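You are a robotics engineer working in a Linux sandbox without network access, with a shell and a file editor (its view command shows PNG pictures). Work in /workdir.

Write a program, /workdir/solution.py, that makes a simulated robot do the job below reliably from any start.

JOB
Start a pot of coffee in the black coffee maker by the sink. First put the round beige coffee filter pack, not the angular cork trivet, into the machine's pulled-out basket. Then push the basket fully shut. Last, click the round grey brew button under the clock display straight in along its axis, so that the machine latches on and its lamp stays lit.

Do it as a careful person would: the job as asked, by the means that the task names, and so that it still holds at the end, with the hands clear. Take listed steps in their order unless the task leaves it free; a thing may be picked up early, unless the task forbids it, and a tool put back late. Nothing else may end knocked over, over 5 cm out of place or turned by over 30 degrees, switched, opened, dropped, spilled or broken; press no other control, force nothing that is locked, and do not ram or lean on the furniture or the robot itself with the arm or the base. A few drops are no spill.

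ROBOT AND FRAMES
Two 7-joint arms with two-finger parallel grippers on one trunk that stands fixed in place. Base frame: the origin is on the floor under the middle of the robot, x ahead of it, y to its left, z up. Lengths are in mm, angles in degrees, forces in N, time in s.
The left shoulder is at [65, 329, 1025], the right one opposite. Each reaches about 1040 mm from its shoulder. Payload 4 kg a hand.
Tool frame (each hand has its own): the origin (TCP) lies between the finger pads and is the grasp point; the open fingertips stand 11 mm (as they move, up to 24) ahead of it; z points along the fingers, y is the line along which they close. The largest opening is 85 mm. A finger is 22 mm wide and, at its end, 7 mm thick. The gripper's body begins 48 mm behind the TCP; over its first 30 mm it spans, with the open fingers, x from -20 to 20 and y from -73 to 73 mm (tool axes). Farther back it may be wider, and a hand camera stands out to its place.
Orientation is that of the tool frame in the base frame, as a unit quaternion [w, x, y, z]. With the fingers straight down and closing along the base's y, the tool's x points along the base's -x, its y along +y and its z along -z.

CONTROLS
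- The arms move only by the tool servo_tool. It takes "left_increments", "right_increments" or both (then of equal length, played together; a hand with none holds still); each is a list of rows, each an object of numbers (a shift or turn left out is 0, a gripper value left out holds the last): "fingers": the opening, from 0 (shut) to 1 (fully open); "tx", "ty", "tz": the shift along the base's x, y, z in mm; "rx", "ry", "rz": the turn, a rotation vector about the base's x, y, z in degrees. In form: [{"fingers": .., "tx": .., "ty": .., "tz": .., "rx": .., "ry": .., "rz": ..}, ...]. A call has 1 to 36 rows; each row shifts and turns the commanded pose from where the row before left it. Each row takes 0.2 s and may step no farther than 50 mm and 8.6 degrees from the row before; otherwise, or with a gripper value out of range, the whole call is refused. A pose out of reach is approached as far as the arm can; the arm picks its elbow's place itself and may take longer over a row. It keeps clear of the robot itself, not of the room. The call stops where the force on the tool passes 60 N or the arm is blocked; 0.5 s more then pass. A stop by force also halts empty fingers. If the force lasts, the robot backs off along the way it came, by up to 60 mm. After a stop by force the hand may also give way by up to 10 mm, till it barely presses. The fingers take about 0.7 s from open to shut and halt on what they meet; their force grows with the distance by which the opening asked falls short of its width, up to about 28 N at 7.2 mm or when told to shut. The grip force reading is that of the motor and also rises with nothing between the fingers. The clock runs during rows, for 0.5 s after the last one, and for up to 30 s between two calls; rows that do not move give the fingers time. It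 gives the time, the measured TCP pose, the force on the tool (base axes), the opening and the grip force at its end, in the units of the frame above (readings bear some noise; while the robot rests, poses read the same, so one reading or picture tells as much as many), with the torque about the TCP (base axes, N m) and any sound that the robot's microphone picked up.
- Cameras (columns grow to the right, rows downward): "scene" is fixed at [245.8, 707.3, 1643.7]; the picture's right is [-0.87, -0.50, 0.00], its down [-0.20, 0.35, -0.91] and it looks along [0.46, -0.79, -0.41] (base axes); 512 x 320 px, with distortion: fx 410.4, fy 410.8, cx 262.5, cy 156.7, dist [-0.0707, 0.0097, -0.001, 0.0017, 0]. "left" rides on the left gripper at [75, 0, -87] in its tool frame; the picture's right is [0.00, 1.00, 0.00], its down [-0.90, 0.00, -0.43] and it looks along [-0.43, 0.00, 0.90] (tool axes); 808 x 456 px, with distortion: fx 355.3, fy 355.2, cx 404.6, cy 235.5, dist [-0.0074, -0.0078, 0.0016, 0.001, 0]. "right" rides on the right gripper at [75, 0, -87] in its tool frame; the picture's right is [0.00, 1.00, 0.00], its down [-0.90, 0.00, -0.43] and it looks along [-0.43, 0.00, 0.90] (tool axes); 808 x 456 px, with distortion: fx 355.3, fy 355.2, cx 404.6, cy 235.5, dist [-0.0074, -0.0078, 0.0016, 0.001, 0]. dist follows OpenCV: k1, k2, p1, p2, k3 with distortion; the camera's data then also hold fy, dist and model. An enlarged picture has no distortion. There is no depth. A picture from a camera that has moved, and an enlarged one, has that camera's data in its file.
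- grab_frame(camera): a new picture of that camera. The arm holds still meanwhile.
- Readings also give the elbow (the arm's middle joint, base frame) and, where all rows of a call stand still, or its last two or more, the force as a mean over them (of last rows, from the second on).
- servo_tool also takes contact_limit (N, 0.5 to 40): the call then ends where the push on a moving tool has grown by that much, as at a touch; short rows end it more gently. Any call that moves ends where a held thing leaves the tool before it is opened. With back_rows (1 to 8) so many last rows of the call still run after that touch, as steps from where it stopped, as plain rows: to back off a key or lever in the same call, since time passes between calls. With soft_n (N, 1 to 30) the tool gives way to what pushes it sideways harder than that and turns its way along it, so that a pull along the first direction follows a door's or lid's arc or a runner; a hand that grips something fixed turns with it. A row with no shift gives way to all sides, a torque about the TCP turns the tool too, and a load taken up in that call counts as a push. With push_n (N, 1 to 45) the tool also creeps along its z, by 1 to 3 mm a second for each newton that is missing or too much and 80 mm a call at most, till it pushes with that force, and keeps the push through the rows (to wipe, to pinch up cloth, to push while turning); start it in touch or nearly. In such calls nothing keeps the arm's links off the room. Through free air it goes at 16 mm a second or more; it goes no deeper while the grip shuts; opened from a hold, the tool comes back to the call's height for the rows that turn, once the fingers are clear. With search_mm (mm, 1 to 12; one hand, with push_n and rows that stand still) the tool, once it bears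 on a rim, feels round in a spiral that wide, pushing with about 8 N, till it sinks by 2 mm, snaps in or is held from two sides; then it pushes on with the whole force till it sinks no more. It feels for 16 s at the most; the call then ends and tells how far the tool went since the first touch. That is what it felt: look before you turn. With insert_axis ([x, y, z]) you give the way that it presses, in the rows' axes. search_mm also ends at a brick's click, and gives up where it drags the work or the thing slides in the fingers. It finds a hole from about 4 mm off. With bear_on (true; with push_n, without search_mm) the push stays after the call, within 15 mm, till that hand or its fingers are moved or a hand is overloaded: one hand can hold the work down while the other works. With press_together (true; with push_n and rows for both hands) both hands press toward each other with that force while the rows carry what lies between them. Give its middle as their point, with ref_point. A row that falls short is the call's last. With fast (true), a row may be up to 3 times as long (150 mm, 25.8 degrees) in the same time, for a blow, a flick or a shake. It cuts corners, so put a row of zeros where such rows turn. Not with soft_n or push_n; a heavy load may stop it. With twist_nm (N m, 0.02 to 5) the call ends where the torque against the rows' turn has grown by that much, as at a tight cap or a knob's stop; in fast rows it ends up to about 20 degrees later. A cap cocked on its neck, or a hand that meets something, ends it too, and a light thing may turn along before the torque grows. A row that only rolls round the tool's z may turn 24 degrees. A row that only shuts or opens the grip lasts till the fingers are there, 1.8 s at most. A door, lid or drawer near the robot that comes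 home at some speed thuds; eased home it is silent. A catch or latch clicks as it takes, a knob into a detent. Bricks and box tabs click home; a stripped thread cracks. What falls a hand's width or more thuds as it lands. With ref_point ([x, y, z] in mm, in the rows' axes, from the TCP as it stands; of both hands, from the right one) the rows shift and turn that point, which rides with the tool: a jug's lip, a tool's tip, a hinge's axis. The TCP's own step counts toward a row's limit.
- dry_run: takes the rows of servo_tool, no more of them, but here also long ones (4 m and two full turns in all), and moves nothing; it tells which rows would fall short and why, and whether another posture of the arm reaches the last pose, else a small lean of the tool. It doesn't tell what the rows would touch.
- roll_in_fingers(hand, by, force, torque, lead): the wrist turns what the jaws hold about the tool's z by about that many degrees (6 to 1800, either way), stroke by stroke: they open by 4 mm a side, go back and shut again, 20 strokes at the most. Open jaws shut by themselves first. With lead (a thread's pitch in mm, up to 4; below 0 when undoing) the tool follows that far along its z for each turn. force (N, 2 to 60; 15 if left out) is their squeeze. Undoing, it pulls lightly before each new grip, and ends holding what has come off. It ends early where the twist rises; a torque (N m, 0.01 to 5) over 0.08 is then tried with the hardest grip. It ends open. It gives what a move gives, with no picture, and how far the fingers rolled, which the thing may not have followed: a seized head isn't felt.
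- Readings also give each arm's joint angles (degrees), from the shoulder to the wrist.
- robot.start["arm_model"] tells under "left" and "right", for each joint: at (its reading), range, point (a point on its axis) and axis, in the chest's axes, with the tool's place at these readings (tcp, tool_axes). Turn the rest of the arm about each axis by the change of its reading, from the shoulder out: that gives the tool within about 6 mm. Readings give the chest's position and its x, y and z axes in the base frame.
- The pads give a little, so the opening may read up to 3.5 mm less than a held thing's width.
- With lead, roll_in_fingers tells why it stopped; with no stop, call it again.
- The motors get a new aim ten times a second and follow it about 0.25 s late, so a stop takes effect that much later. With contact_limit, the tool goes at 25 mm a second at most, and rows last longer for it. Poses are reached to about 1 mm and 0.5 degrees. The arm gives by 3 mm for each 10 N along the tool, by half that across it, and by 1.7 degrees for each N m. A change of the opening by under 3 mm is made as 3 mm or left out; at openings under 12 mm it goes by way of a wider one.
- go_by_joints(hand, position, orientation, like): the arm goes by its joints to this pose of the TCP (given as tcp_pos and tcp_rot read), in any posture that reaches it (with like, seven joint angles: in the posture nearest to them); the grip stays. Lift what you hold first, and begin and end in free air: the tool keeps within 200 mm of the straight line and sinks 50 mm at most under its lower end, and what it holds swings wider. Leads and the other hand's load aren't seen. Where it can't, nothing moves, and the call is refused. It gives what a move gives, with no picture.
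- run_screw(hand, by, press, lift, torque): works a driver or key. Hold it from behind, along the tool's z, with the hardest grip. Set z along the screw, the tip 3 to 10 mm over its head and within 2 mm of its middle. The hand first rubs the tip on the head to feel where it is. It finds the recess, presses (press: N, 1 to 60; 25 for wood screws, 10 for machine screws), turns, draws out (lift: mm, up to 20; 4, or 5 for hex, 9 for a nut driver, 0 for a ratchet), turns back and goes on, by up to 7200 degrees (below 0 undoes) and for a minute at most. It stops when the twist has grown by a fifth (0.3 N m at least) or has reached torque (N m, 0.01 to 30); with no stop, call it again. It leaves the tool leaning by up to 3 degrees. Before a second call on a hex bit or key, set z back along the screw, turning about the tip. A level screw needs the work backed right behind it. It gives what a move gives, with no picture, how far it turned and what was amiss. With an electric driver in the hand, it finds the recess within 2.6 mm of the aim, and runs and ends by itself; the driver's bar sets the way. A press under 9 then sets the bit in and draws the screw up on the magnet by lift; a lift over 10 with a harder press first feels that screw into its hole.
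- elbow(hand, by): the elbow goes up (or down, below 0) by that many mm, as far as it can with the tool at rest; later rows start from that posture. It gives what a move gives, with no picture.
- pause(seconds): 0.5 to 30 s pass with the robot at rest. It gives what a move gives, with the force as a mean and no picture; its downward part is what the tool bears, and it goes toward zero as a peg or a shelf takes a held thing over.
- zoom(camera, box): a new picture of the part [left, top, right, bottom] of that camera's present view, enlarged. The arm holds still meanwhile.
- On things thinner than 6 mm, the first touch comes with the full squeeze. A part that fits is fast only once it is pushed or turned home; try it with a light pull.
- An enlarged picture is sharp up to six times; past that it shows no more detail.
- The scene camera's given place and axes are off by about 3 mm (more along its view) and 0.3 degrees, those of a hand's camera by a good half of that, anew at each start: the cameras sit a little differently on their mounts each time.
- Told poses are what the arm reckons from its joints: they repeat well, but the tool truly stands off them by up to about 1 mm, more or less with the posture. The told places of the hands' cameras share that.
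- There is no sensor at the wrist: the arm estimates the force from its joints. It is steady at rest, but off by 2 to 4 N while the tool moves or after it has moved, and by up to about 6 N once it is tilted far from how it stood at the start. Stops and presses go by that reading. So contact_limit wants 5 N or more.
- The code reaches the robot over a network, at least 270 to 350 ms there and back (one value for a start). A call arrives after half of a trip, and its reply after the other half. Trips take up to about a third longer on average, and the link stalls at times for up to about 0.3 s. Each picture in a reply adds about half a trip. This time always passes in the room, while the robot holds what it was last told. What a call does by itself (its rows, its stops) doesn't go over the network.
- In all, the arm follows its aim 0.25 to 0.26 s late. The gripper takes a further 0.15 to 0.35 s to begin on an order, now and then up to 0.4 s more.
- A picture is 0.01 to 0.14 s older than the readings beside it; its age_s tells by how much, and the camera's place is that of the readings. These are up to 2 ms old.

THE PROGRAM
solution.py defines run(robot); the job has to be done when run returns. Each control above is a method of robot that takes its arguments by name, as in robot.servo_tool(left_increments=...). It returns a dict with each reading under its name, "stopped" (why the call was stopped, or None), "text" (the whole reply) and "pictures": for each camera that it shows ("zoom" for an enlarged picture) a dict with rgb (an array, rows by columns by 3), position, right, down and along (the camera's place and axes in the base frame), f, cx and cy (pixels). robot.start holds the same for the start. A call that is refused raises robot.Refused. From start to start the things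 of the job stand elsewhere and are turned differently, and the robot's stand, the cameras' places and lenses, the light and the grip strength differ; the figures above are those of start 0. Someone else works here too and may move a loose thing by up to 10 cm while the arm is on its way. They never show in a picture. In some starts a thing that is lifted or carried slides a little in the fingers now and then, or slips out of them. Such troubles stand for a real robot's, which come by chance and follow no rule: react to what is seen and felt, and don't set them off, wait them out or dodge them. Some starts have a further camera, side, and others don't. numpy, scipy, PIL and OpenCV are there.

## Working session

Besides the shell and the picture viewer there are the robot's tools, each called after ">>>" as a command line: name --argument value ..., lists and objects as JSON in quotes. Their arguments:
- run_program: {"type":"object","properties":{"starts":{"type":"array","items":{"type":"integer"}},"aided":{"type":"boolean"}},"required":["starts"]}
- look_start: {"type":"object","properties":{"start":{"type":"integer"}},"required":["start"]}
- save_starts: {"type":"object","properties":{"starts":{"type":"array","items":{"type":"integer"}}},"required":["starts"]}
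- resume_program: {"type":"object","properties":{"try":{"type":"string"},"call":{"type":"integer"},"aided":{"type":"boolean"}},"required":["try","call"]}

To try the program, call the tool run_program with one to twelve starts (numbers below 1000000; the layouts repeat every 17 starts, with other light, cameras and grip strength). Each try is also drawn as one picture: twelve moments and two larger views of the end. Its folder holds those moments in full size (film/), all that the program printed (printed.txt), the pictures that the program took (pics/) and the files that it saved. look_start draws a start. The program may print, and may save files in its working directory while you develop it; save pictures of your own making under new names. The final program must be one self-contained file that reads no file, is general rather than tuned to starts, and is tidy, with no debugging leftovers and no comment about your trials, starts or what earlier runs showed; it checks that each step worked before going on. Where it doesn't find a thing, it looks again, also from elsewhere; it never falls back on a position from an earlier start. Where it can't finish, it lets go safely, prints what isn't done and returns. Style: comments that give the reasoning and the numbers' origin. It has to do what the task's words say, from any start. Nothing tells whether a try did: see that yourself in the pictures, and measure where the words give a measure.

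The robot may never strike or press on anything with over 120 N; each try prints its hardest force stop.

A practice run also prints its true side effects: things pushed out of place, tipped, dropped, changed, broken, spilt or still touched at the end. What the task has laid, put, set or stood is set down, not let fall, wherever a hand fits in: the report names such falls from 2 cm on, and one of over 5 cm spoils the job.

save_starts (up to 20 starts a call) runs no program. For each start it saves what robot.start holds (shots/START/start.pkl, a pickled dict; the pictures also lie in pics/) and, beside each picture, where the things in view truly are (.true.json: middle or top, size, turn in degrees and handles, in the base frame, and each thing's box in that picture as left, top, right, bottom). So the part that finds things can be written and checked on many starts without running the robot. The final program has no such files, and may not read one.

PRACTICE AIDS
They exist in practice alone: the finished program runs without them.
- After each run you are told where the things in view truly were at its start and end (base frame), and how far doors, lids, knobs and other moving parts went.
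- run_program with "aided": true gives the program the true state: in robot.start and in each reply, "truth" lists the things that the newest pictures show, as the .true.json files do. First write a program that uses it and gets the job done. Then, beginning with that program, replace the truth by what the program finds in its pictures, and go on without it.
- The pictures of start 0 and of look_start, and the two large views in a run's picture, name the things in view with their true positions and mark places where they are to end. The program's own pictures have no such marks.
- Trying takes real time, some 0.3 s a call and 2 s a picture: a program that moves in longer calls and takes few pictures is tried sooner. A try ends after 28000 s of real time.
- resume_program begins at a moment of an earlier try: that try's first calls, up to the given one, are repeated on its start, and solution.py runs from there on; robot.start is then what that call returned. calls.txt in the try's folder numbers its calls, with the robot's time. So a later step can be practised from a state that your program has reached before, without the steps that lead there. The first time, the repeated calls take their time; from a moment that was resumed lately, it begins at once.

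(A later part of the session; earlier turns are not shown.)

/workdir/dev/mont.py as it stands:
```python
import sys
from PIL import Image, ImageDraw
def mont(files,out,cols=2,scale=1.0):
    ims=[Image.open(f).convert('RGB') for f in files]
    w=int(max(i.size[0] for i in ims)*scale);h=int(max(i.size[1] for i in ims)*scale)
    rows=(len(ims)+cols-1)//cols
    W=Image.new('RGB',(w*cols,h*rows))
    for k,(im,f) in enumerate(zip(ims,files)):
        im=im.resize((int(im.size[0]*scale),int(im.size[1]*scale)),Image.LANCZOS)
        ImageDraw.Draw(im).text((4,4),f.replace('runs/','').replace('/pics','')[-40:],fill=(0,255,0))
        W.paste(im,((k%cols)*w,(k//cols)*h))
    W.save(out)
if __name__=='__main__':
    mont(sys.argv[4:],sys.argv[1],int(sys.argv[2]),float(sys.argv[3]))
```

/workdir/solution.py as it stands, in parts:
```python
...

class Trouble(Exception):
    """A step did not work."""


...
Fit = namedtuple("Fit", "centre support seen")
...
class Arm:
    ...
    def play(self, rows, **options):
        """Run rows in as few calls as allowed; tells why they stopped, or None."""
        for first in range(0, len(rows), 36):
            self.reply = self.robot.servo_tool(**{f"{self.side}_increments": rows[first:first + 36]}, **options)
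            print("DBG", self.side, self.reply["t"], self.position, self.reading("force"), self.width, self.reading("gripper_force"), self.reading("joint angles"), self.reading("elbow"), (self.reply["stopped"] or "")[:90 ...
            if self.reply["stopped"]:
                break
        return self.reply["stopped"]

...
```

```bash
cd /workdir && sed -n 330,800p solution.py
```

```text
    def rows(self, poses, step, fingers=None):
        """Even rows along straight lines through (position, rotation) poses."""
        rows, here, turned = [], self.position, self.rotation
        for position, rotation in poses:
            shift = position - here
            turn = (rotation * turned.inv()).as_rotvec(degrees=True)
            count = int(max(np.linalg.norm(shift) / step, np.linalg.norm(turn) / 7)) + 1
            row = dict(zip(("tx", "ty", "tz", "rx", "ry", "rz"), (np.r_[shift, turn] / count).tolist()))
            rows += [row if fingers is None else {**row, "fingers": fingers}] * count
            here, turned = position, rotation
        return rows

    def move(self, *poses, step=30.0, fingers=None):
        """Go through free air, and make sure that the hand got there."""
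        stopped = self.play(self.rows(poses, step, fingers))
        if not stopped and np.linalg.norm(self.position - poses[-1][0]) > 4:
            stopped = self.play(self.rows(poses[-1:], 10.0))
        if stopped or np.linalg.norm(self.position - poses[-1][0]) > 10:
            raise Trouble(f"the {self.side} hand did not get where it should ({stopped or 'out of reach'})")

    def feel(self, position, rotation, step, limit=TOUCH):
        """Go in short rows, so that a touch ends the move gently; tells whether one did."""
        return bool(self.play(self.rows([(position, rotation)], step), contact_limit=limit))

    def grip(self, opening):
        self.play([{"fingers": opening}])

    def camera_up(self, heading):
        """Roll the hanging hand till its camera leads, the way that centres the last joint."""
        sense = self.robot.start["arm_model"][self.side]["axis"][6][2]
        turn = (heading - self.heading) % 360
        turn = min((turn, turn - 360), key=lambda t: abs(self.reading("joint angles")[6] + sense * t))
        count = int(abs(turn) / 8) + 1
        if self.play([{"rz": float(turn / count), "fingers": 1.0}] * count):
            raise Trouble(f"the {self.side} hand could not turn")

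    def look(self):
        picture = self.robot.grab_frame(camera=self.side)["pictures"][self.side]
        # Each finger as two boxes (x, y outward of the pad, z): the tip and its linkage.
        ahead = SHUT_TIP - 13 * (self.width / 85) ** 2
        boxes = (((-13, 13), (-1, 14), (ahead + 1, ahead - 40)), ((-18, 18), (0, 45), (ahead - 36, -60)))
        fingers = [self.position + self.rotation.apply(
            [[x, side * (self.width / 2 + y), z] for x in xs for y in ys for z in zs])
            for xs, ys, zs in boxes for side in (-1, 1)]
        return View(picture, fingers)


# ---------------------------------------------------------------- the job

class Job:
    def __init__(self, robot):
        self.robot = robot
        self.left, self.right = Arm(robot, "left"), Arm(robot, "right")
        self.machine = None

    # -- the machine

    def sight_clock(self):
        """Triangulate the clock from two places in the free air where the left hand starts."""
        left = self.left
        home = left.position
        for heading, rise in ((-28, 70), (-50, 110), (-5, 110), (-28, 0), (-28, 150)):
            eyes, rays = [], []
            for offset in ([140, -70, rise], [130, -200, rise]):
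                left.move((home + offset, aim(heading, 0)))
                view = left.look()
                ray = find_clock(view)
                if ray is not None:
                    eyes.append(view.eye)
                    rays.append(ray)
            if len(rays) == 2:
                clock, miss = crossing(eyes, rays)
                print("DBG clock", clock, miss)
                if miss < 6 and 200 < (clock - eyes[0]) @ rays[0] < 900:
                    return clock, bearing(rays[0])
        raise Trouble("the coffee maker's clock is not to be seen")

    def face_panel(self, button, heading, distance, fingers=None):
        """Point the left hand at the button from this far, and look."""
        self.left.move((button - distance * direction(heading), aim(heading, 0)), fingers=fingers)
        return self.left.look()

    def measure_machine(self):
        self.left.camera_up(-28)
        clock, sight = self.sight_clock()
        guess = clock - CLOCK_ABOVE_BUTTON * UP - PANEL_BEHIND_BUTTON * direction(sight)
        # Two views some 30 degrees apart give depth about as well as they give direction.
        for distance, sides in ((190, (25, -8)), (150, (15, -15)), (230, (32, 0))):
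            views = [self.face_panel(guess, sight + side, distance) for side in sides]
            outline = button_outline(sight)
            place = likely_places(views, outline, grid(guess, (16, 16, 8), 1.5), 2.0)[0]
            button = fit_outline(views, outline, place, 3.0)
            # Seen from the front the basket stands out to the right, somewhere along its travel.
            guess_rim = (button.centre - RIM_BELOW_BUTTON * UP + AXIS_BEHIND_BUTTON * direction(sight)
                         - BASKET_TRAVEL * direction(sight + 90))
            place = likely_places(views, band_outline, grid(guess_rim, (100, 100, 0), 3.0), 3.0)[0]
            basket = fit_outline(views, band_outline, place, 5.0, known=[UP])
            machine = Machine(button.centre, basket.centre)
            print("DBG machine", button, basket, machine.heading, machine.opening)
            if button.support > 0.5 and basket.support > 0.4 and abs(machine.opening - BASKET_TRAVEL) < 25:
                self.machine = machine
                self.park_left()
                return
        raise Trouble("the brew button and the pulled-out basket could not be made out")

    def park_left(self):
        machine = self.machine
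        self.left.move((machine.button - 280 * machine.inward, aim(machine.heading, 0)))

    # -- the pack

    @property
    def carry_heading(self):
        return self.machine.heading + CARRY_ANGLE

    @property
    def carry_height(self):
        """TCP height at which the pack and the fingers pass 11 mm over the rim."""
        return self.machine.basket[2] + CORNER_DROP + 13

    @property
    def carry_pitch(self):
        """As steep as the reach allows: that keeps the knuckles off the basket's rim."""
        above = level(self.machine.basket - 15 * direction(self.carry_heading), self.carry_height)
        for pitch in (48, 45, 42, 39):
            wrist = above - aim(self.carry_heading, pitch).apply([0, 0, WRIST_BEHIND])
            if np.linalg.norm(wrist - RIGHT_SHOULDER) < WRIST_REACH:
                break
        return pitch

    @property
    def lift_spot(self):
        """Open counter beside the basket, away from the sink, with nothing overhead."""
        return level(self.machine.basket - LIFT_DISTANCE * direction(self.machine.heading + 30),
                     self.machine.counter)

    def outside(self, position, heading):
        """The place straight back from this one where the hand is out from under the basket."""
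        ahead = direction(heading)
        return position - max((position - self.machine.basket) @ ahead + LIFT_DISTANCE + 10, 0) * ahead

    def withdraw(self):
        """Take the right hand up from what it is at, and back out of the machine's way."""
        right, machine = self.right, self.machine
        here, rotation = right.position, right.rotation
        if here[2] > machine.basket[2] - BASKET_DEPTH:
            floor = self.carry_height if np.linalg.norm((here - machine.basket)[:2]) < 100 else 0
        else:
            floor = machine.counter + CORNER_DROP + PACK_HEIGHT + 4
            if machine.clearance(level(here, floor), rotation) < 3:
                floor = 0
        raised = level(here, max(here[2], floor))
        right.move((raised, rotation), step=8.0)
        right.move((self.outside(raised, right.heading), rotation), step=20.0)

    def search_pack(self):
        """Look over the counter, from further places if need be."""
        machine = self.machine
        near = level(machine.basket - 60 * direction(self.carry_heading), machine.counter + PACK_HEIGHT / 2)
        for back, aside, turn, pitch in ((310, 0, 0, 40), (300, -110, 5, 30), (300, 110, -10, 35),
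                                         (370, 0, 0, 50), (220, -60, -15, 25)):
            place = (machine.basket - back * direction(self.carry_heading)
                     + aside * direction(self.carry_heading + 90))
            self.right.move((level(place, machine.counter + 180), aim(self.carry_heading + turn, pitch)),
                            fingers=1.0)
            pack = find_pack(self.right.look(), near, 300)
            if pack is not None:
                # From afar the pack's size tells its height less well than the counter does.
                return pack
        return None

    def plan_grasp(self, pack, attempt):
        """Heading and pitch nearest to the carrying ones that keep the hand off the machine."""
        turns = np.roll([0, -12, 12], -attempt).tolist() + [-24, 24]
        best = (-np.inf, None, None)
        for pitch in (self.carry_pitch, 40, 32):
            for turn in turns:
                heading = self.carry_heading + turn
                top = level(pack, pack[2] - PACK_HEIGHT / 2 + CORNER_DROP + 22)
                way = np.linspace(top, self.outside(top - 70 * direction(heading), heading), 12)
                room = min(self.machine.clearance(place - dip * UP, aim(heading, pitch))
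                           for place in way for dip in (0, 22))
                if room > 8:
                    return heading, pitch
                best = max(best, (room, heading, pitch))
        if best[0] < 0:
            raise Trouble("the pack lies too close to the machine for the hand")
        return best[1:]

    def straddle(self, pack, heading, pitch):
        """Bring the open fingers to both sides of the pack; tells whether they are there.

        The pack is only 1 to 5 mm narrower than the open jaws, and a finger that came
        down on its chamfer would jam. So the fingers come down behind its middle and
        slide forward, which centres it. It may be moved meanwhile: look at each stop.
        """
        right, rotation, ahead = self.right, aim(heading, pitch), direction(heading)

        def spot(back, gap):
            """TCP behind the pack's middle, with the fingers' corners this gap over its foot."""
            return pack - back * ahead + (CORNER_DROP - PACK_HEIGHT / 2 + gap) * UP

        right.move((self.outside(spot(70, 24), heading) + 15 * UP, rotation),
                   (self.outside(spot(70, 24), heading), rotation), (spot(70, 24), rotation), step=20.0)
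        # 7 mm clears the sink's rim and still meets the band; each look must confirm the last.
        for back, tolerance in ((32, 15), (0, 5)):
            seen = find_pack(right.look(), pack, 130)
            if seen is None or np.linalg.norm((seen - pack)[:2]) > tolerance:
                return False
            pack = seen
            if right.feel(spot(back, 7), rotation, 3.0):
                return False
        seen = find_pack(right.look(), pack, 12)
        if seen is None or abs((seen - right.position) @ direction(heading + 90)) > 5:
            return False
        # The band is low: touch the counter, and grip from just above it.
        pack = level(right.position + ((seen - right.position) @ ahead) * ahead, pack[2])
        if right.feel(spot(0, -5), rotation, 0.8):
            right.feel(right.position + 1.5 * UP, rotation, 1.0)
        return right.position[2] < spot(0, 8)[2]

    def holding(self):
        # The pack is 80 to 84 mm across, and the pads give by up to 3.5 mm.
        return 74 < self.right.width < 84.5

    def held_offset(self):
        """The held pack's middle from the TCP, or None if it isn't held squarely."""
        right = self.right
        pack = find_pack(right.look(), right.position - 7 * UP, 16) if self.holding() else None
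        return None if pack is None else pack - right.position

    def lower_and_release(self, floor, rotation):
        """Lower the held pack's middle onto this floor till something bears it, and let go."""
        right = self.right
        right.move((floor + (CORNER_DROP + 14) * UP, rotation), step=8.0)
        right.feel(floor + (CORNER_DROP - 4) * UP, rotation, 0.8)
        right.grip(1.0)
        self.withdraw()

    def fetch_pack(self, pack, attempt):
        """One go at taking the pack from the counter to the basket."""
        right, machine = self.right, self.machine
        heading, pitch = self.plan_grasp(pack, attempt)
        print("DBG grasp", pack, heading, pitch)
        if not self.straddle(pack, heading, pitch):
            return
        # 8 mm under the pack's width gives the full squeeze.
        right.grip(0.84)
        if not self.holding():
            return
        rotation, carried = right.rotation, aim(self.carry_heading, pitch)
        raised = right.position + 20 * UP
        right.move((raised, rotation), step=6.0)
        if self.held_offset() is None:
            return
        out = self.outside(raised, heading)
        right.move((out, rotation), (level(self.lift_spot, raised[2]), carried), step=15.0)
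        if pitch < self.carry_pitch - 8:
            # Too flat a hand for the basket: set the pack down in the open and take it anew.
            self.lower_and_release(self.lift_spot, carried)
            return
        carried, ahead = aim(self.carry_heading, self.carry_pitch), direction(self.carry_heading)
        right.move((level(self.lift_spot, self.carry_height), carried), step=20.0)
        offset = self.held_offset()
        print("DBG offset", offset)
        floor = machine.basket - BASKET_DEPTH * UP
        if offset is not None:
            floor = floor - level(offset, 0)
        right.move((level(floor - 15 * ahead, self.carry_height), carried),
                   (level(floor, self.carry_height - 12), carried), step=15.0)
        self.lower_and_release(floor, carried)

    def pack_in_basket(self):
        """Look down into the basket: the pack must lie on its floor, under the rim."""
        right, machine = self.right, self.machine
        place = level(machine.basket - 125 * direction(self.carry_heading), self.carry_height + 15)
        rotation = aim(self.carry_heading, 38)
        right.move((level(self.outside(right.position, right.heading), place[2]), rotation),
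                   (place, rotation), fingers=1.0)
        rest = machine.basket + (PACK_HEIGHT / 2 - BASKET_DEPTH) * UP
        pack = find_pack(right.look(), rest, 40)
        print("DBG in basket", None if pack is None else pack - rest)
        self.withdraw()
        return pack is not None and np.linalg.norm((pack - rest)[:2]) < 30 and pack[2] < rest[2] + 12

    def load_pack(self):
        self.right.camera_up(self.carry_heading)
        for attempt in range(8):
            pack = self.search_pack()
            if pack is None:
                if self.pack_in_basket():
                    return
                raise Trouble("the filter pack is not to be seen")
            try:
                self.fetch_pack(pack, attempt)
            except Trouble as trouble:
                print(f"Trying again: {trouble}")
            self.right.grip(1.0)
            self.withdraw()
            if self.right.position[2] > self.machine.basket[2] and self.pack_in_basket():
                return
        raise Trouble("the filter pack could not be carried to the basket")

    # -- the basket and the button

    def measure_panel(self):
        """The button and how far the basket still stands out, seen from straight ahead."""
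        machine = self.machine
        for distance in (150, 190, 120):
            views = [self.face_panel(machine.button, machine.heading, distance)]
            outline = button_outline(machine.heading)
            place = likely_places(views, outline, machine.button + grid(np.zeros(3), (0, 24, 6), 1.5)
                                  @ Rotation.from_euler("z", machine.heading, degrees=True).as_matrix().T, 2.0)[0]
            button = fit_outline(views, outline, place, 3.0, known=[machine.inward])
            home = button.centre + AXIS_BEHIND_BUTTON * machine.inward - RIM_BELOW_BUTTON * UP
            travel = home - np.arange(-6, BASKET_TRAVEL + 10, 2.0)[:, None] * machine.shutward
            place = likely_places(views, band_outline, travel, 2.0)[0]
            basket = fit_outline(views, band_outline, place, 3.0, known=[machine.inward])
            print("DBG panel", button, basket, (home - basket.centre) @ machine.shutward)
            if button.support > 0.5 and basket.support > 0.3:
                machine.button = button.centre
                return (home - basket.centre) @ machine.shutward
        raise Trouble("the machine's front could not be made out")

    def shut_basket(self):
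        right, machine = self.right, self.machine
        way = machine.shutward
        # Nearly level and turned a little to the front, the wrist passes under the cabinet.
        rotation = aim(machine.heading + 78, 8)
        touch = machine.basket - TAB_REACH * way - TAB_BELOW_RIM * UP - rotation.apply([0, 0, SHUT_TIP])
        home = touch + machine.opening * way
        around = level(machine.basket - 175 * direction(machine.heading + 60), touch[2] + 10)
        right.move((around, aim(machine.heading + 60, 18)), (touch - 35 * way, rotation), fingers=0.0)
        opening = machine.opening
        # The machine stands loose on the counter, so push no harder than the basket needs.
        for limit in (TOUCH, 9, 13, 19, 28):
            right.move((home - (opening + 15) * way, rotation), step=15.0)
            if not (opening > 12 and right.feel(home - 9 * way, rotation, 4.0, limit)):
                right.feel(home + 9 * way, rotation, 0.6, limit)
            print("DBG push", (right.position - home) @ way)
            right.move((right.position - 25 * way, rotation), step=6.0)
            opening = self.measure_panel()
            if opening < 2.5:
                right.move((touch - 35 * way, rotation))
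                return
        raise Trouble(f"the basket still stands out by {opening:.0f} mm")

    def lamp_lit(self, view):
        """The lit lamp shines as brightly as the display's letters; unlit it is dull red."""
        machine = self.machine
        panel = machine.button + PANEL_BEHIND_BUTTON * machine.inward
        patch = np.array([[0, a, b] for a in (-1, 0, 1) for b in (-1, 0, 1)], float)
        patch = Rotation.from_euler("z", machine.heading, degrees=True).apply(patch)
        lamp = max(view.colour(panel - LAMP_RIGHT_OF_BUTTON * machine.shutward + shift + 0.7 * patch)[0]
                   for shift in 1.2 * patch)
        line = panel + CLOCK_ABOVE_BUTTON * UP + np.linspace(-15, 15, 60)[:, None] * machine.shutward
        letters = np.percentile(np.nan_to_num(view.sample(view.rgb, line)[:, 2]), 90)
        print("DBG lamp", lamp, letters)
        return lamp > 0.85 * letters

    def press_button(self):
        left, machine = self.left, self.machine
        rotation = aim(machine.heading, 0)
        for limit in (TOUCH, 9, 13, 19, 28):
            touch = machine.button - SHUT_TIP * machine.inward
            left.move((touch - 30 * machine.inward, rotation), fingers=0.0)
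            left.feel(touch - 6 * machine.inward, rotation, 3.0)
            # The button travels 3 mm; its end stop, not the distance, ends the press.
            left.feel(touch + (8 + 0.3 * limit) * machine.inward, rotation, 0.5, limit)
            print("DBG press", (left.position - touch) @ machine.inward)
            left.move((touch - 20 * machine.inward, rotation), step=5.0)
            self.face_panel(machine.button, machine.heading, 120, fingers=0.0)
            self.robot.pause(seconds=2)
            if self.lamp_lit(left.look()):
                self.park_left()
                return
            self.measure_panel()
        raise Trouble("the lamp does not stay lit")


def run(robot):
    job = Job(robot)
    steps = [("find the coffee maker", job.measure_machine),
             ("put the filter pack into the basket", job.load_pack),
             ("push the basket shut", job.shut_basket),
             ("switch the machine on", job.press_button)]
    for index, (_, step) in enumerate(steps):
        try:
            step()
        except (Trouble, robot.Refused) as trouble:
            print(f"Stopped: {trouble}. Not done: {'; '.join(name for name, _ in steps[index:])}.")
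            return
    print("The pack is in the basket, the basket is shut and the lamp is lit.")
```

```bash
cd /workdir && cp solution.py dev/sol_v1.py && python - <<'E'
s=open('solution.py').read()
s=s.replace('print("DBG ', 'dbg("').replace('print("DBG",','dbg(')
s=s.replace('''class Trouble(Exception):''','''def dbg(*a):
    with open("dbg.txt", "a") as f:
        print(*a, file=f)


class Trouble(Exception):''')
open('solution.py','w').write(s)
E
grep -n "dbg(" solution.py | cut -c1-120; cat dev/short.py; ls runs | tail
```

```text
59:def dbg(*a):
266:        dbg("pack", np.round(fit.centre, 1), round(fit.support, 2), round(fit.seen, 2), red, green, blue)
331:            dbg( self.side, self.reply["t"], self.position, self.reading("force"), self.width, self.reading("gripper
408:                dbg("clock", clock, miss)
434:            dbg("machine", button, basket, machine.heading, machine.opening)
579:        dbg("grasp", pack, heading, pitch)
600:        dbg("offset", offset)
617:        dbg("in basket", None if pack is None else pack - rest)
654:            dbg("panel", button, basket, (home - basket.centre) @ machine.shutward)
675:            dbg("push", (right.position - home) @ way)
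693:        dbg("lamp", lamp, letters)
705:            dbg("press", (left.position - touch) @ machine.inward)
import sys,re
for f in sys.argv[1:]:
    print('==',f)
    for l in open(f+'/printed.txt'):
        l=l.strip().replace('DBG ','').replace('np.float64','').replace('Fit(centre=array','').replace('stopped in row','STOP').replace(' hand): the force on the tool changed by as much as was asked; the','touch')
        l=re.sub(r'(\d+\.\d)\d+',r'\1',l) if not l.startswith(('pack','machine','panel')) else re.sub(r'(\d+\.\d\d)\d+',r'\1',l)
        l=re.sub(r'\s+',' ',l).replace(', ',',').replace(' []','')
        if l.startswith('pack'):
            if float(l.split(']')[1].split()[0])<0.45: continue
        print(l)
002_start1
003_start0
003_start14
004_start0
005_start6
006_start1
007_start0
007_start10
007_start5
```

>>> run_program --starts '[1,2,3,4,6,7]' --aided true

```text
start 1: the program ran to its end; ended at 126 s after 58 calls; force stops 0; side effects: none; picture: runs/008_start1/film.png
truly, at the start (base frame, mm): coffee filter pack middle [712.0, -41.0, 931.0], turned -140.0 degrees; coffee filter basket middle [829.0, -109.0, 1131.0], slid to 140.0 (shut 0.0, open 140.0); brew button middle [832.0, 66.0, 1169.0], slid to -0.0 (shut 0.0, open 3.0); tap spout middle [708.0, -589.0, 1002.0], turned to 0.0 degrees (shut 0.0, open 80.0); toilet door middle [573.0, 651.0, 896.0], turned to 0.0 degrees (shut 0.0, open 100.0); hot tap middle [797.0, -631.0, 969.0], turned to 0.0 degrees (shut 0.0, open 120.0)
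truly, at the end (base frame, mm): coffee filter pack middle [910.0, 15.0, 1133.0], turned -139.0 degrees; coffee filter basket middle [906.0, 9.0, 1131.0], slid to 0.0 (shut 0.0, open 140.0); brew button middle [832.0, 66.0, 1169.0], slid to -0.0 (shut 0.0, open 3.0); cork trivet middle [966.0, -232.0, 926.0], turned -110.0 degrees; coffee maker lid middle [907.0, 15.0, 1243.0], turned to 0.0 degrees (shut 0.0, open 130.0); coffee maker middle [938.0, -3.0, 1078.0], turned -123.0 degrees; coffee carafe middle [902.0, 42.0, 1029.0], turned -73.0 degrees; tap spout middle [708.0, -589.0, 1002.0], turned to 0.0 degrees (shut 0.0, open 80.0); hot tap middle [797.0, -631.0, 969.0], turned to 0.0 degrees (shut 0.0, open 120.0)
truly, parts that move: coffee filter basket slides from 0 (shut) to 140 (open) mm: 140 at the start, -0 to 140 on the way, 0 at the end; brew button slides from 0 (shut) to 3 (open) mm: -0 at the start, -0 to 2.3 on the way, -0 at the end; tap spout turns from 0 (shut) to 80 (open) degrees: 0 at the start, 0 to 0 on the way, 0 at the end; toilet door turns from 0 (shut) to 100 (open) degrees: 0 at the start, 0 to 0 on the way, 0 at the end; hot tap turns from 0 (shut) to 120 (open) degrees: 0 at the start, 0 to 0 on the way, 0 at the end; coffee maker lid turns from 0 (shut) to 130 (open) degrees: 0 at the start, 0 to 0 on the way, 0 at the end; top sink drawer slides from 0 (shut) to 352 (open) mm: 0 at the start, 0 to 0 on the way, 0 at the end
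The pack is in the basket, the basket is shut and the lamp is lit.

start 2: the program ran to its end; ended at 129 s after 58 calls; force stops 0; side effects: none; picture: runs/008_start2/film.png
truly, at the start (base frame, mm): coffee filter pack middle [763.0, -175.0, 930.0], turned 136.0 degrees; inside of the coffee filter basket top [834.0, -102.0, 1124.0], turned -123.0 degrees; coffee filter basket middle [829.0, -109.0, 1131.0], slid to 140.0 (shut 0.0, open 140.0); brew button middle [832.0, 66.0, 1169.0], slid to -0.0 (shut 0.0, open 3.0); tap spout middle [708.0, -589.0, 1002.0], turned to 0.0 degrees (shut 0.0, open 80.0); toilet door middle [573.0, 651.0, 896.0], turned to 0.0 degrees (shut 0.0, open 100.0); hot tap middle [797.0, -631.0, 969.0], turned to 0.0 degrees (shut 0.0, open 120.0)
truly, at the end (base frame, mm): coffee filter pack middle [910.0, 11.0, 1133.0], turned 139.0 degrees; coffee filter basket middle [906.0, 9.0, 1131.0], slid to 0.0 (shut 0.0, open 140.0); brew button middle [832.0, 66.0, 1169.0], slid to -0.0 (shut 0.0, open 3.0); cork trivet middle [966.0, -232.0, 926.0], turned -110.0 degrees; coffee maker lid middle [907.0, 15.0, 1243.0], turned to 0.0 degrees (shut 0.0, open 130.0); coffee maker middle [938.0, -3.0, 1078.0], turned -123.0 degrees; coffee carafe middle [902.0, 42.0, 1029.0], turned -73.0 degrees; tap spout middle [708.0, -589.0, 1002.0], turned to 0.0 degrees (shut 0.0, open 80.0); hot tap middle [797.0, -631.0, 969.0], turned to 0.0 degrees (shut 0.0, open 120.0)
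truly, parts that move: coffee filter basket slides from 0 (shut) to 140 (open) mm: 140 at the start, -0 to 140 on the way, 0 at the end; brew button slides from 0 (shut) to 3 (open) mm: -0 at the start, -0 to 2.2 on the way, -0 at the end; tap spout turns from 0 (shut) to 80 (open) degrees: 0 at the start, 0 to 0 on the way, 0 at the end; toilet door turns from 0 (shut) to 100 (open) degrees: 0 at the start, 0 to 0 on the way, 0 at the end; hot tap turns from 0 (shut) to 120 (open) degrees: 0 at the start, 0 to 0 on the way, 0 at the end; coffee maker lid turns from 0 (shut) to 130 (open) degrees: 0 at the start, 0 to 0 on the way, 0 at the end; top sink drawer slides from 0 (shut) to 352 (open) mm: 0 at the start, 0 to 0 on the way, 0 at the end
The pack is in the basket, the basket is shut and the lamp is lit.

start 3: the program ran to its end; ended at 213 s after 109 calls; force stops 0; side effects: none; picture: runs/008_start3/film.png
truly, at the start (base frame, mm): coffee filter pack middle [647.0, -176.0, 933.0], turned -133.0 degrees; coffee filter basket middle [829.0, -179.0, 1131.0], slid to 140.0 (shut 0.0, open 140.0); toilet door middle [573.0, 580.0, 896.0], turned to 0.0 degrees (shut 0.0, open 100.0); tap spout middle [708.0, -660.0, 1002.0], turned to 0.0 degrees (shut 0.0, open 80.0)
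truly, at the end (base frame, mm): coffee filter pack middle [828.0, -169.0, 1163.0], turned 80.0 degrees; inside of the coffee filter basket top [877.0, -106.0, 1124.0], turned -123.0 degrees; coffee filter basket middle [873.0, -112.0, 1131.0], slid to 59.7 (shut 0.0, open 140.0); brew button middle [832.0, -5.0, 1169.0], slid to -0.0 (shut 0.0, open 3.0); coffee maker lid middle [907.0, -56.0, 1243.0], turned to 0.0 degrees (shut 0.0, open 130.0); coffee carafe middle [902.0, -29.0, 1029.0], turned -73.0 degrees; coffee maker middle [938.0, -74.0, 1078.0], turned -123.0 degrees; cork trivet middle [966.0, -302.0, 926.0], turned -110.0 degrees
truly, parts that move: coffee filter basket slides from 0 (shut) to 140 (open) mm: 140 at the start, 55.2 to 140 on the way, 59.7 at the end; toilet door turns from 0 (shut) to 100 (open) degrees: 0 at the start, 0 to 0 on the way, 0 at the end; tap spout turns from 0 (shut) to 80 (open) degrees: 0 at the start, 0 to 0 on the way, 0 at the end; brew button slides from 0 (shut) to 3 (open) mm: -0 at the start, -0 to -0 on the way, -0 at the end; coffee maker lid turns from 0 (shut) to 130 (open) degrees: 0 at the start, 0 to 0 on the way, 0 at the end; top sink drawer slides from 0 (shut) to 352 (open) mm: 0 at the start, 0 to 0 on the way, 0 at the end; hot tap turns from 0 (shut) to 120 (open) degrees: 0 at the start, 0 to 0 on the way, 0 at the end
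Trying again: the right hand did not get where it should (stopped in row 10 (right hand): the held thing left the tool; the commanded pose is now the measured one)
Stopped: the filter pack is not to be seen. Not done: put the filter pack into the basket; push the basket shut; switch the machine on.

start 4: the program ran to its end; ended at 137 s after 65 calls; force stops 0; side effects: none; picture: runs/008_start4/film.png
truly, at the start (base frame, mm): coffee filter pack middle [694.0, -95.0, 930.0], turned 125.0 degrees; inside of the coffee filter basket top [834.0, -102.0, 1124.0], turned -123.0 degrees; coffee filter basket middle [829.0, -109.0, 1131.0], slid to 140.0 (shut 0.0, open 140.0); brew button middle [832.0, 66.0, 1169.0], slid to -0.0 (shut 0.0, open 3.0); tap spout middle [708.0, -589.0, 1002.0], turned to 0.0 degrees (shut 0.0, open 80.0); toilet door middle [573.0, 651.0, 896.0], turned to 0.0 degrees (shut 0.0, open 100.0); hot tap middle [797.0, -631.0, 969.0], turned to 0.0 degrees (shut 0.0, open 120.0)
truly, at the end (base frame, mm): coffee filter pack middle [908.0, 15.0, 1133.0], turned 136.0 degrees; coffee filter basket middle [906.0, 9.0, 1131.0], slid to 0.0 (shut 0.0, open 140.0); brew button middle [832.0, 66.0, 1169.0], slid to -0.0 (shut 0.0, open 3.0); cork trivet middle [966.0, -232.0, 926.0], turned -110.0 degrees; coffee maker lid middle [907.0, 15.0, 1243.0], turned to 0.0 degrees (shut 0.0, open 130.0); coffee maker middle [938.0, -3.0, 1078.0], turned -123.0 degrees; coffee carafe middle [902.0, 42.0, 1029.0], turned -73.0 degrees; tap spout middle [708.0, -589.0, 1002.0], turned to 0.0 degrees (shut 0.0, open 80.0); hot tap middle [797.0, -631.0, 969.0], turned to 0.0 degrees (shut 0.0, open 120.0)
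truly, parts that move: coffee filter basket slides from 0 (shut) to 140 (open) mm: 140 at the start, -0 to 140 on the way, 0 at the end; brew button slides from 0 (shut) to 3 (open) mm: -0 at the start, -0 to 2 on the way, -0 at the end; tap spout turns from 0 (shut) to 80 (open) degrees: 0 at the start, 0 to 0 on the way, 0 at the end; toilet door turns from 0 (shut) to 100 (open) degrees: 0 at the start, 0 to 0 on the way, 0 at the end; hot tap turns from 0 (shut) to 120 (open) degrees: 0 at the start, 0 to 0 on the way, 0 at the end; coffee maker lid turns from 0 (shut) to 130 (open) degrees: 0 at the start, 0 to 0 on the way, 0 at the end; top sink drawer slides from 0 (shut) to 352 (open) mm: 0 at the start, 0 to 0 on the way, 0 at the end
The pack is in the basket, the basket is shut and the lamp is lit.

start 6: the program ran to its end; ended at 127 s after 59 calls; force stops 0; side effects: none; picture: runs/008_start6/film.png
truly, at the start (base frame, mm): coffee filter pack middle [780.0, -145.0, 930.0], turned 24.0 degrees; inside of the coffee filter basket top [869.0, -138.0, 1124.0], turned -123.0 degrees; coffee filter basket middle [865.0, -144.0, 1131.0], slid to 140.0 (shut 0.0, open 140.0); brew button middle [868.0, 30.0, 1169.0], slid to -0.0 (shut 0.0, open 3.0); toilet door middle [608.0, 615.0, 896.0], turned to 0.0 degrees (shut 0.0, open 100.0)
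truly, at the end (base frame, mm): coffee filter pack middle [943.0, -20.0, 1133.0], turned 25.0 degrees; coffee filter basket middle [941.0, -27.0, 1131.0], slid to 0.0 (shut 0.0, open 140.0); brew button middle [868.0, 30.0, 1169.0], slid to -0.0 (shut 0.0, open 3.0); cork trivet middle [1002.0, -267.0, 926.0], turned -110.0 degrees; coffee maker lid middle [943.0, -21.0, 1243.0], turned to 0.0 degrees (shut 0.0, open 130.0); coffee maker middle [973.0, -38.0, 1078.0], turned -123.0 degrees; coffee carafe middle [937.0, 6.0, 1029.0], turned -73.0 degrees; tap spout middle [744.0, -624.0, 1002.0], turned to 0.0 degrees (shut 0.0, open 80.0); hot tap middle [832.0, -667.0, 969.0], turned to 0.0 degrees (shut 0.0, open 120.0)
truly, parts that move: coffee filter basket slides from 0 (shut) to 140 (open) mm: 140 at the start, -0 to 140 on the way, 0 at the end; brew button slides from 0 (shut) to 3 (open) mm: -0 at the start, -0 to 2.2 on the way, -0 at the end; toilet door turns from 0 (shut) to 100 (open) degrees: 0 at the start, 0 to 0 on the way, 0 at the end; coffee maker lid turns from 0 (shut) to 130 (open) degrees: 0 at the start, 0 to 0 on the way, 0 at the end; top sink drawer slides from 0 (shut) to 352 (open) mm: 0 at the start, 0 to 0 on the way, 0 at the end; tap spout turns from 0 (shut) to 80 (open) degrees: 0 at the start, 0 to 0 on the way, 0 at the end; hot tap turns from 0 (shut) to 120 (open) degrees: 0 at the start, 0 to 0 on the way, 0 at the end
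The pack is in the basket, the basket is shut and the lamp is lit.

start 7: the program ran to its end; ended at 126 s after 58 calls; force stops 0; side effects: none; picture: runs/008_start7/film.png
truly, at the start (base frame, mm): coffee filter pack middle [721.0, -120.0, 931.0], turned -123.0 degrees; inside of the coffee filter basket top [869.0, -138.0, 1124.0], turned -123.0 degrees; coffee filter basket middle [865.0, -144.0, 1131.0], slid to 140.0 (shut 0.0, open 140.0); brew button middle [868.0, 30.0, 1169.0], slid to -0.0 (shut 0.0, open 3.0); tap spout middle [744.0, -624.0, 1002.0], turned to 0.0 degrees (shut 0.0, open 80.0); toilet door middle [608.0, 615.0, 896.0], turned to 0.0 degrees (shut 0.0, open 100.0)
truly, at the end (base frame, mm): coffee filter pack middle [944.0, -18.0, 1133.0], turned -122.0 degrees; coffee filter basket middle [941.0, -27.0, 1131.0], slid to 0.0 (shut 0.0, open 140.0); brew button middle [868.0, 30.0, 1169.0], slid to -0.0 (shut 0.0, open 3.0); coffee maker lid middle [943.0, -21.0, 1243.0], turned to 0.0 degrees (shut 0.0, open 130.0); cork trivet middle [1002.0, -267.0, 926.0], turned -110.0 degrees; coffee maker middle [973.0, -38.0, 1078.0], turned -123.0 degrees; coffee carafe middle [937.0, 6.0, 1029.0], turned -73.0 degrees; tap spout middle [744.0, -624.0, 1002.0], turned to 0.0 degrees (shut 0.0, open 80.0); hot tap middle [832.0, -667.0, 969.0], turned to 0.0 degrees (shut 0.0, open 120.0)
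truly, parts that move: coffee filter basket slides from 0 (shut) to 140 (open) mm: 140 at the start, -0 to 140 on the way, 0 at the end; brew button slides from 0 (shut) to 3 (open) mm: -0 at the start, -0 to 2 on the way, -0 at the end; tap spout turns from 0 (shut) to 80 (open) degrees: 0 at the start, 0 to 0 on the way, 0 at the end; toilet door turns from 0 (shut) to 100 (open) degrees: 0 at the start, 0 to 0 on the way, 0 at the end; coffee maker lid turns from 0 (shut) to 130 (open) degrees: 0 at the start, 0 to 0 on the way, 0 at the end; top sink drawer slides from 0 (shut) to 352 (open) mm: 0 at the start, 0 to 0 on the way, 0 at the end; hot tap turns from 0 (shut) to 120 (open) degrees: 0 at the start, 0 to 0 on the way, 0 at the end
The pack is in the basket, the basket is shut and the lamp is lit.
```

```bash
cd /workdir && cat > dev/short.py <<'E'
import sys,re,os
def show(f, brief=False):
    print('==',f)
    for l in open(f+'/dbg.txt'):
        l=l.strip().replace('np.float64','').replace('Fit(centre=array','').replace('stopped in row','STOP').replace(' hand): the force on the tool changed by as much as was asked; the','touch')
        l=re.sub(r'(\d+\.\d)\d+',r'\1',l) if not l.startswith(('pack','machine','panel')) else re.sub(r'(\d+\.\d\d)\d+',r'\1',l)
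        l=re.sub(r'\s+',' ',l).replace(', ',',').replace(' []','')
        if l.startswith('pack'):
            if float(l.split(']')[1].split()[0])<0.45: continue
        if l.startswith(('left','right')):
            if brief=='-b': continue
            if brief!='-j':
                l=re.sub(r' \[[^\]]*,[^\]]*,[^\]]*,[^\]]*,[^\]]*,[^\]]*,[^\]]*\] \[[^\]]*\]','',l)
        print(l)
a=sys.argv[1:]
b=a.pop(0) if a[0].startswith('-') else False
for f in a: show(f,b)
E
ls runs/008_start3; python dev/short.py runs/008_start3
```

```text
calls.txt
dbg.txt
film
film.png
pics
printed.txt
solution.py
== runs/008_start3
left 4.5 [ 373.8 335.5 1129.3] [0.1,-1.0,0.8] 85.3 0.0
left 8.4 [ 514.3 265.6 1199.2] [-2.8,0.8,0.7] 85.3 0.1
left 14.7 [ 503.8 134.9 1199.1] [-0.8,-1.8,1.1] 85.3 0.1
clock [ 835.5 -6.5 1203.8] 0.2
left 18.0 [ 647.1 41.5 1170. ] [-1.4,0.6,0.5] 85.3 0.0
left 21.9 [ 700.8 131. 1168.7] [0.1,0.1,0.9] 85.3 0.1
machine ([ 830.67,-3.45,1169.39]),support=(0.88),seen=(1.0)) ([ 831.24,-170.12,1154.89]),support=(0.63),seen=(1.0)) -34.13 137.63
left 24.3 [ 598.3 153.5 1169.1] [1.4,0.3,2.6] 85.3 0.1
right 30.0 [ 499.3 -335.5 1129.3] [0.2,1.0,-1.2] 85.3 0.1
right 32.9 [ 522.4 -195.9 1100.3] [-1.1,0.4,-1.1] 85.3 0.1
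pack [ 645.9 -178.6 935.7] 0.86 1.0 216.08 187.82 140.15
grasp [ 645.8 -178.6 935.7] 4.8 48
right 36.6 [ 576.2 -184.7 965.2] [0.0,0.1,-0.2] 85.3 0.1
pack [ 647.2 -178.6 932.2] 0.96 1.0 214.81 181.73 135.59
pack [ 573.6 -154.2 945.9] 0.51 0.6 94.60 64.61 33.19
right 41.2 [ 615.1 -181.9 944. ] [-1.2,0.7,0.6] 85.3 0.0
pack [ 647. -178.2 931.6] 0.9 1.0 146.87 112.84 68.27
right 44.9 [ 647.4 -178.8 944.3] [-0.7,1.1,-0.6] 85.3 0.2
pack [ 648.2 -180.1 931.5] 0.91 0.65 195.45 166.44 125.24
right 49.3 [ 646.9 -179.1 937.1] [0.2,1.3,1.1] 85.3 0.1 STOP 14 (righttouch
right 50.6 [ 647. -178.6 938.3] [0.1,1.7,-1.2] 85.3 0.0
right 52.1 [ 646.8 -178.5 939.2] [0.3,2.3,1.2] 79.7 15.9
right 53.8 [ 647.1 -179.1 958.9] [-1.1,1.7,-1.6] 78.3 13.3
pack [ 648.6 -181.4 934.5] 0.92 0.68 215.34 183.92 137.81
right 56.4 [ 696.9 -159.5 958.4] [-1.0,0.9,-2.3] 78.3 13.5
right 59.9 [ 696.3 -161.2 1183. ] [-0.6,0.8,-1.2] 78.3 14.3
pack [ 697.8 -175.2 1191.9] 0.46 0.57 178.18 144.20 100.77
offset None
right 63.2 [ 816.8 -170.5 1180.7] [0.2,1.1,-1.1] 72.1 0.0 STOP 10 (right hand): the held thing left the tool; the commanded pose is now th
right 64.8 [ 816.8 -170.5 1180.7] [0.6,0.5,-0.8] 85.3 0.1
right 65.9 [ 816.9 -170.2 1183. ] [0.2,0.6,-1.0] 85.3 0.1
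right 68.3 [ 686.4 -182. 1182.8] [0.5,2.4,-1.5] 84.8 0.0
right 69.7 [ 706.8 -180.6 1198.1] [-2.1,2.7,0.0] 85.3 0.0
in basket None
right 71.5 [ 706.5 -180.6 1197.9] [-2.0,2.3,-0.2] 85.3 0.0
right 72.6 [ 686.8 -182.4 1197.5] [0.9,1.7,0.2] 84.8 0.1
right 75.2 [ 522.1 -196.1 1100.7] [0.7,2.0,1.1] 85.3 0.1
pack [ 726.2 -178.2 935.3] 0.97 1.0 193.93 163.89 122.23
pack [ 726.2 -178.2 935.3] 0.96 1.0 193.93 163.89 122.23
pack [ 726.2 -178.2 935.4] 0.97 1.0 193.90 163.85 122.21
pack [ 726.2 -178.2 935.3] 0.97 1.0 193.92 163.88 122.23
grasp [ 726.2 -178.2 935.2] -7.1 48
right 79.4 [ 657.2 -168.5 965. ] [0.0,1.6,-0.1] 85.3 0.1
pack [ 729.3 -177.7 929.7] 1.0 1.0 171.93 142.14 100.88
pack [ 729.3 -177.7 929.7] 1.0 1.0 171.92 142.14 100.87
right 84.3 [ 697.8 -173.7 940.7] [-0.6,2.2,0.0] 84.8 0.2
pack [ 729.6 -177.8 929. ] 1.0 1.0 161.32 131.69 91.66
right 88.0 [ 729.3 -178.7 940.8] [-1.2,2.0,0.1] 85.3 0.0
pack [ 730.1 -179.5 928.7] 1.0 0.62 203.44 173.24 130.23
right 92.5 [ 730.4 -178.4 935.1] [-1.1,2.0,0.7] 85.3 0.5 STOP 15 (righttouch
right 93.8 [ 730.3 -178.4 936.1] [-0.9,1.9,-0.6] 85.3 0.0
right 95.3 [ 730.3 -177.9 937.2] [-0.9,1.7,1.1] 79.9 15.8
right 97.0 [ 729.9 -178.1 956.4] [-0.1,0.9,-2.8] 79.9 16.6
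pack [ 730.5 -180.1 947.2] 1.0 0.54 180.53 153.84 114.88
right 99.7 [ 696.8 -160.4 956.8] [-1.0,2.3,0.3] 79.9 15.2
right 103.0 [ 697. -160.6 1182.9] [0.7,0.6,-1.4] 79.9 16.3
pack [ 697.8 -162.6 1173.2] 0.97 0.54 168.21 136.29 94.84
offset [ 0.7 -2.0 -9.7]
right 106.5 [ 830.7 -168.1 1171.2] [0.1,1.2,0.4] 79.9 16.0
right 108.1 [ 829.6 -168.2 1163.8] [1.6,1.2,10.1] 78.8 14.2
right 109.3 [ 830.3 -168. 1154.5] [2.1,0.7,11.5] 78.8 12.0
right 112.4 [ 830.9 -168.1 1152.5] [-0.2,-0.4,1.9] 78.8 12.0 STOP 11 (righttouch
right 114.0 [ 830.7 -168.3 1152.5] [0.3,-0.3,1.0] 85.3 0.0
right 116.4 [ 830.3 -167.9 1184.2] [0.0,0.6,-0.4] 85.3 0.0 ['heard: thud']
right 119.1 [ 687.5 -181.2 1181.5] [0.3,2.2,0.2] 85.3 0.0
right 120.2 [ 686.6 -180.7 1181.7] [0.7,1.7,-0.1] 85.3 0.1
right 121.4 [ 686.6 -180.7 1181.6] [0.7,1.6,-0.1] 85.3 0.0
right 123.2 [ 686.6 -180.7 1181.6] [0.8,1.7,-0.1] 85.3 0.0
right 124.7 [ 706.9 -180.7 1198.1] [0.0,-0.7,0.0] 85.3 0.0
in basket None
right 126.4 [ 707. -180.6 1197. ] [0.4,-0.6,0.1] 85.3 0.0
right 127.7 [ 686.7 -182.5 1198.7] [2.7,1.4,0.8] 85.3 0.1
right 130.2 [ 521.6 -196.7 1099.9] [1.7,1.1,0.0] 85.3 0.1
pack [ 735.6 -306.6 941.7] 0.93 1.0 202.20 172.13 129.14
pack [ 735.6 -306.6 941.7] 0.93 1.0 202.20 172.13 129.14
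grasp [ 735.5 -306.5 941.6] 16.8 48
right 134.8 [ 668.3 -325.8 971.6] [1.9,1.6,0.1] 85.3 0.0
pack [ 741.6 -309.5 934.7] 0.97 1.0 219.77 189.92 143.94
right 139.8 [ 711.6 -319. 945.4] [-0.5,1.1,1.4] 85.3 0.1
pack [ 742. -309.3 934.2] 0.94 1.0 161.69 134.84 94.94
pack [ 739.9 -407.9 921.1] 0.55 0.4 55.90 42.81 30.77
right 143.6 [ 741.5 -309. 946.1] [0.1,0.8,0.2] 85.3 0.1
pack [ 743.8 -310.7 933.8] 0.93 0.64 174.09 149.76 113.19
right 148.4 [ 743.1 -309.4 936.7] [-1.3,2.2,0.8] 85.3 0.0
right 149.9 [ 742.8 -311.2 939.4] [-2.1,0.3,4.2] 80.5 17.3
right 151.6 [ 744. -310.2 955.2] [0.2,1.7,-2.3] 80.5 16.8
right 152.8 [ 742. -310.1 959.6] [-0.1,1.4,-0.7] 80.5 16.7
pack [ 744.5 -311.8 953.5] 0.97 0.54 139.60 113.16 78.45
right 156.9 [ 697.2 -161.5 960. ] [-0.8,-0.6,-1.5] 80.5 16.2
right 160.2 [ 695.9 -159.7 1183.1] [0.8,0.6,-0.8] 79.9 16.6
pack [ 697.9 -161.6 1176.4] 1.0 0.54 170.14 138.99 96.44
offset [ 2.0 -1.9 -6.7]
right 163.7 [ 828.8 -167.8 1170.4] [-0.3,0.7,0.6] 79.9 16.1
right 165.4 [ 829. -168.6 1166. ] [-0.3,1.1,11.1] 78.8 14.6
right 167.6 [ 829.8 -168.3 1152.9] [1.3,1.0,11.7] 78.8 12.1
right 170.9 [ 830. -168.7 1151.7] [1.1,1.2,1.5] 78.8 11.3 STOP 12 (righttouch
right 172.3 [ 829.6 -167.9 1150.9] [2.8,0.6,1.9] 85.3 0.1
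right 174.0 [ 829.9 -168.1 1183.2] [-0.7,2.3,-0.4] 85.3 0.0
right 176.5 [ 686. -181.2 1183.2] [0.6,1.3,0.0] 85.3 0.0
right 177.6 [ 686.4 -180.7 1183.4] [0.5,1.3,-0.2] 85.3 0.2
right 178.6 [ 686.4 -180.7 1183.5] [0.5,1.3,-0.2] 85.3 0.1
right 179.7 [ 686.4 -180.7 1183.5] [0.5,1.3,-0.2] 85.3 0.0
right 181.3 [ 706.3 -181. 1198.1] [0.7,1.1,-0.4] 85.3 0.1
pack [ 861.9 -163.6 1148.2] 0.47 1.0 148.55 121.79 84.94
in basket None
right 183.1 [ 706.4 -181.2 1197.7] [0.7,1.0,-0.3] 85.3 0.0
right 184.2 [ 687.4 -182.5 1197.2] [-0.4,0.2,0.3] 85.3 0.0
right 186.4 [ 521.5 -196.5 1101.5] [0.6,1.5,0.2] 85.3 0.1
right 189.7 [ 541.8 -303.9 1100.2] [-0.2,4.2,-0.5] 85.3 0.0
right 198.1 [ 523.9 -88.5 1101.2] [0.5,1.1,-0.2] 85.3 0.1
right 201.7 [ 461.6 -201.1 1099.9] [0.9,1.9,-1.2] 85.3 0.2
right 205.0 [ 616.9 -248.7 1099.7] [-0.9,1.8,0.3] 85.3 0.0
right 210.0 [ 706.6 -179.9 1198.4] [-1.3,0.5,0.2] 85.3 0.1
pack [ 861.3 -164. 1148.4] 0.46 1.0 149.04 122.25 85.84
in basket None
right 211.7 [ 706.4 -179.8 1198.1] [-0.5,1.2,-0.2] 85.3 0.0
right 212.8 [ 685.9 -182.1 1197.5] [0.7,2.2,0.1] 85.3 0.1
```

View /workdir/runs/008_start3/film.png

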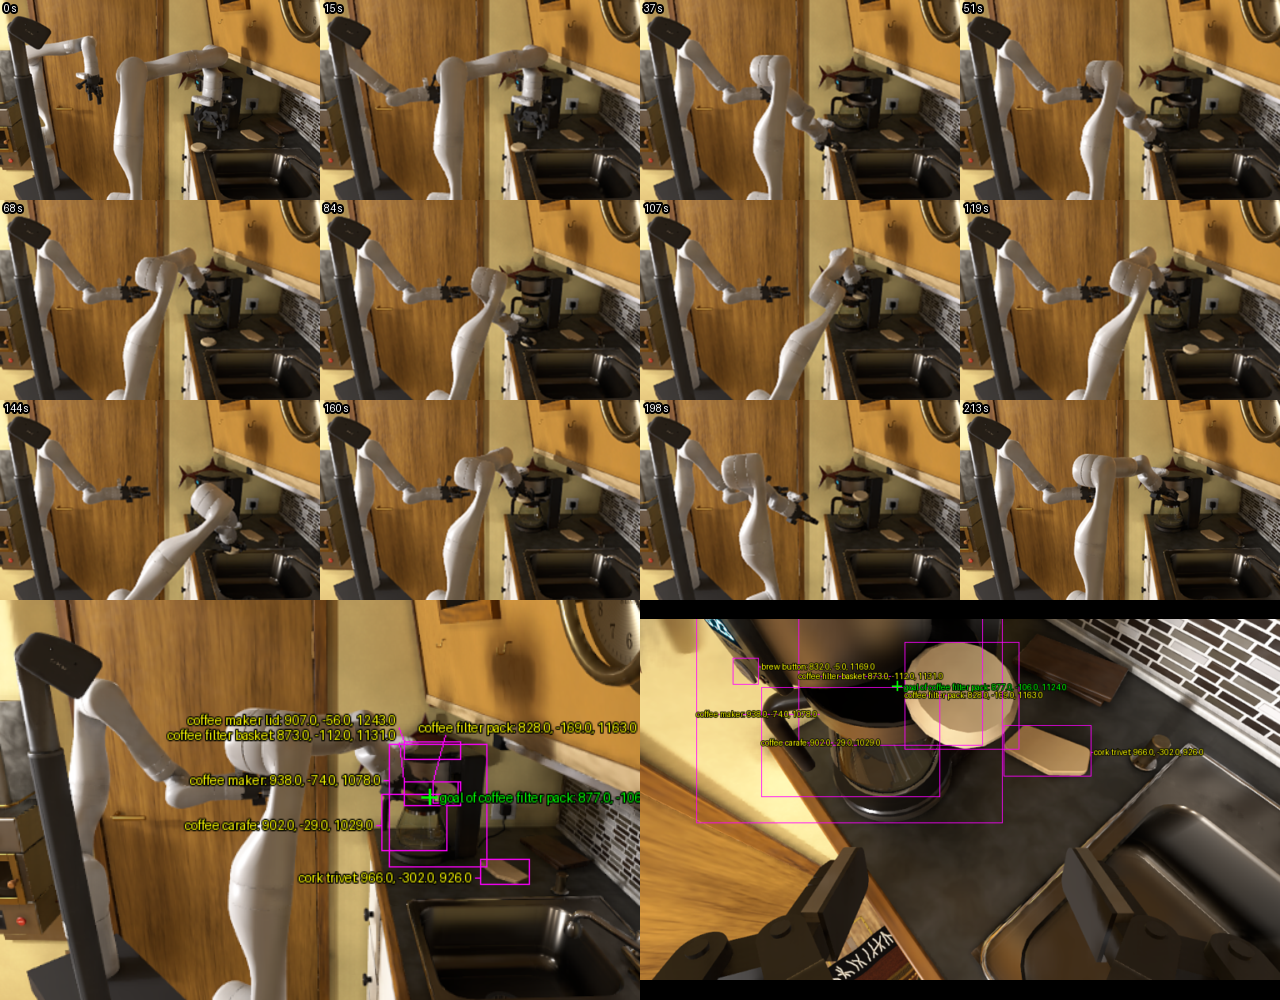

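```bash
cd /workdir && ls runs/008_start3/pics | grep png | tr '\n' ' '; cat runs/008_start3/calls.txt | head -40 | cut -c1-150
```

```text
000_left.png 000_right.png 000_scene.png 004_left.png 007_left.png 009_left.png 012_left.png 017_right.png 020_right.png 022_right.png 025_right.png 031_right.png 035_right.png 043_right.png 048_right.png 050_right.png 053_right.png 055_right.png 061_right.png 065_right.png 080_right.png 085_right.png 088_right.png 090_right.png 093_right.png 099_right.png 103_right.png 117_right.png 121_right.png 123_right.png 126_right.png 128_right.png 130_right.png 133_right.png 1 4.5 s servo_tool
2 8.4 s servo_tool
3 8.8 s grab_frame
4 14.7 s servo_tool
5 15.0 s grab_frame
6 18.0 s servo_tool
7 18.4 s grab_frame
8 21.9 s servo_tool
9 22.3 s grab_frame
10 24.3 s servo_tool
11 30.0 s servo_tool
12 32.9 s servo_tool
13 33.3 s grab_frame
14 36.6 s servo_tool
15 37.0 s grab_frame
16 41.2 s servo_tool
17 41.5 s grab_frame
18 44.9 s servo_tool
19 45.3 s grab_frame
20 49.3 s servo_tool
21 50.6 s servo_tool
22 52.1 s servo_tool
23 53.8 s servo_tool
24 54.3 s grab_frame
25 56.4 s servo_tool
26 59.9 s servo_tool
27 60.3 s grab_frame
28 63.2 s servo_tool
29 64.8 s servo_tool
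30 65.9 s servo_tool
31 68.3 s servo_tool
32 69.7 s servo_tool
33 70.1 s grab_frame
34 71.5 s servo_tool
35 72.6 s servo_tool
36 75.2 s servo_tool
37 75.6 s grab_frame
38 79.4 s servo_tool
39 79.9 s grab_frame
40 84.3 s servo_tool
```

```bash
cd /workdir && P=runs/008_start3/pics; python dev/mont.py dev/m.png 2 0.8 $P/022_right.png $P/025_right.png $P/031_right.png $P/035_right.png $P/043_right.png $P/065_right.png
```

```text
(no output)
```

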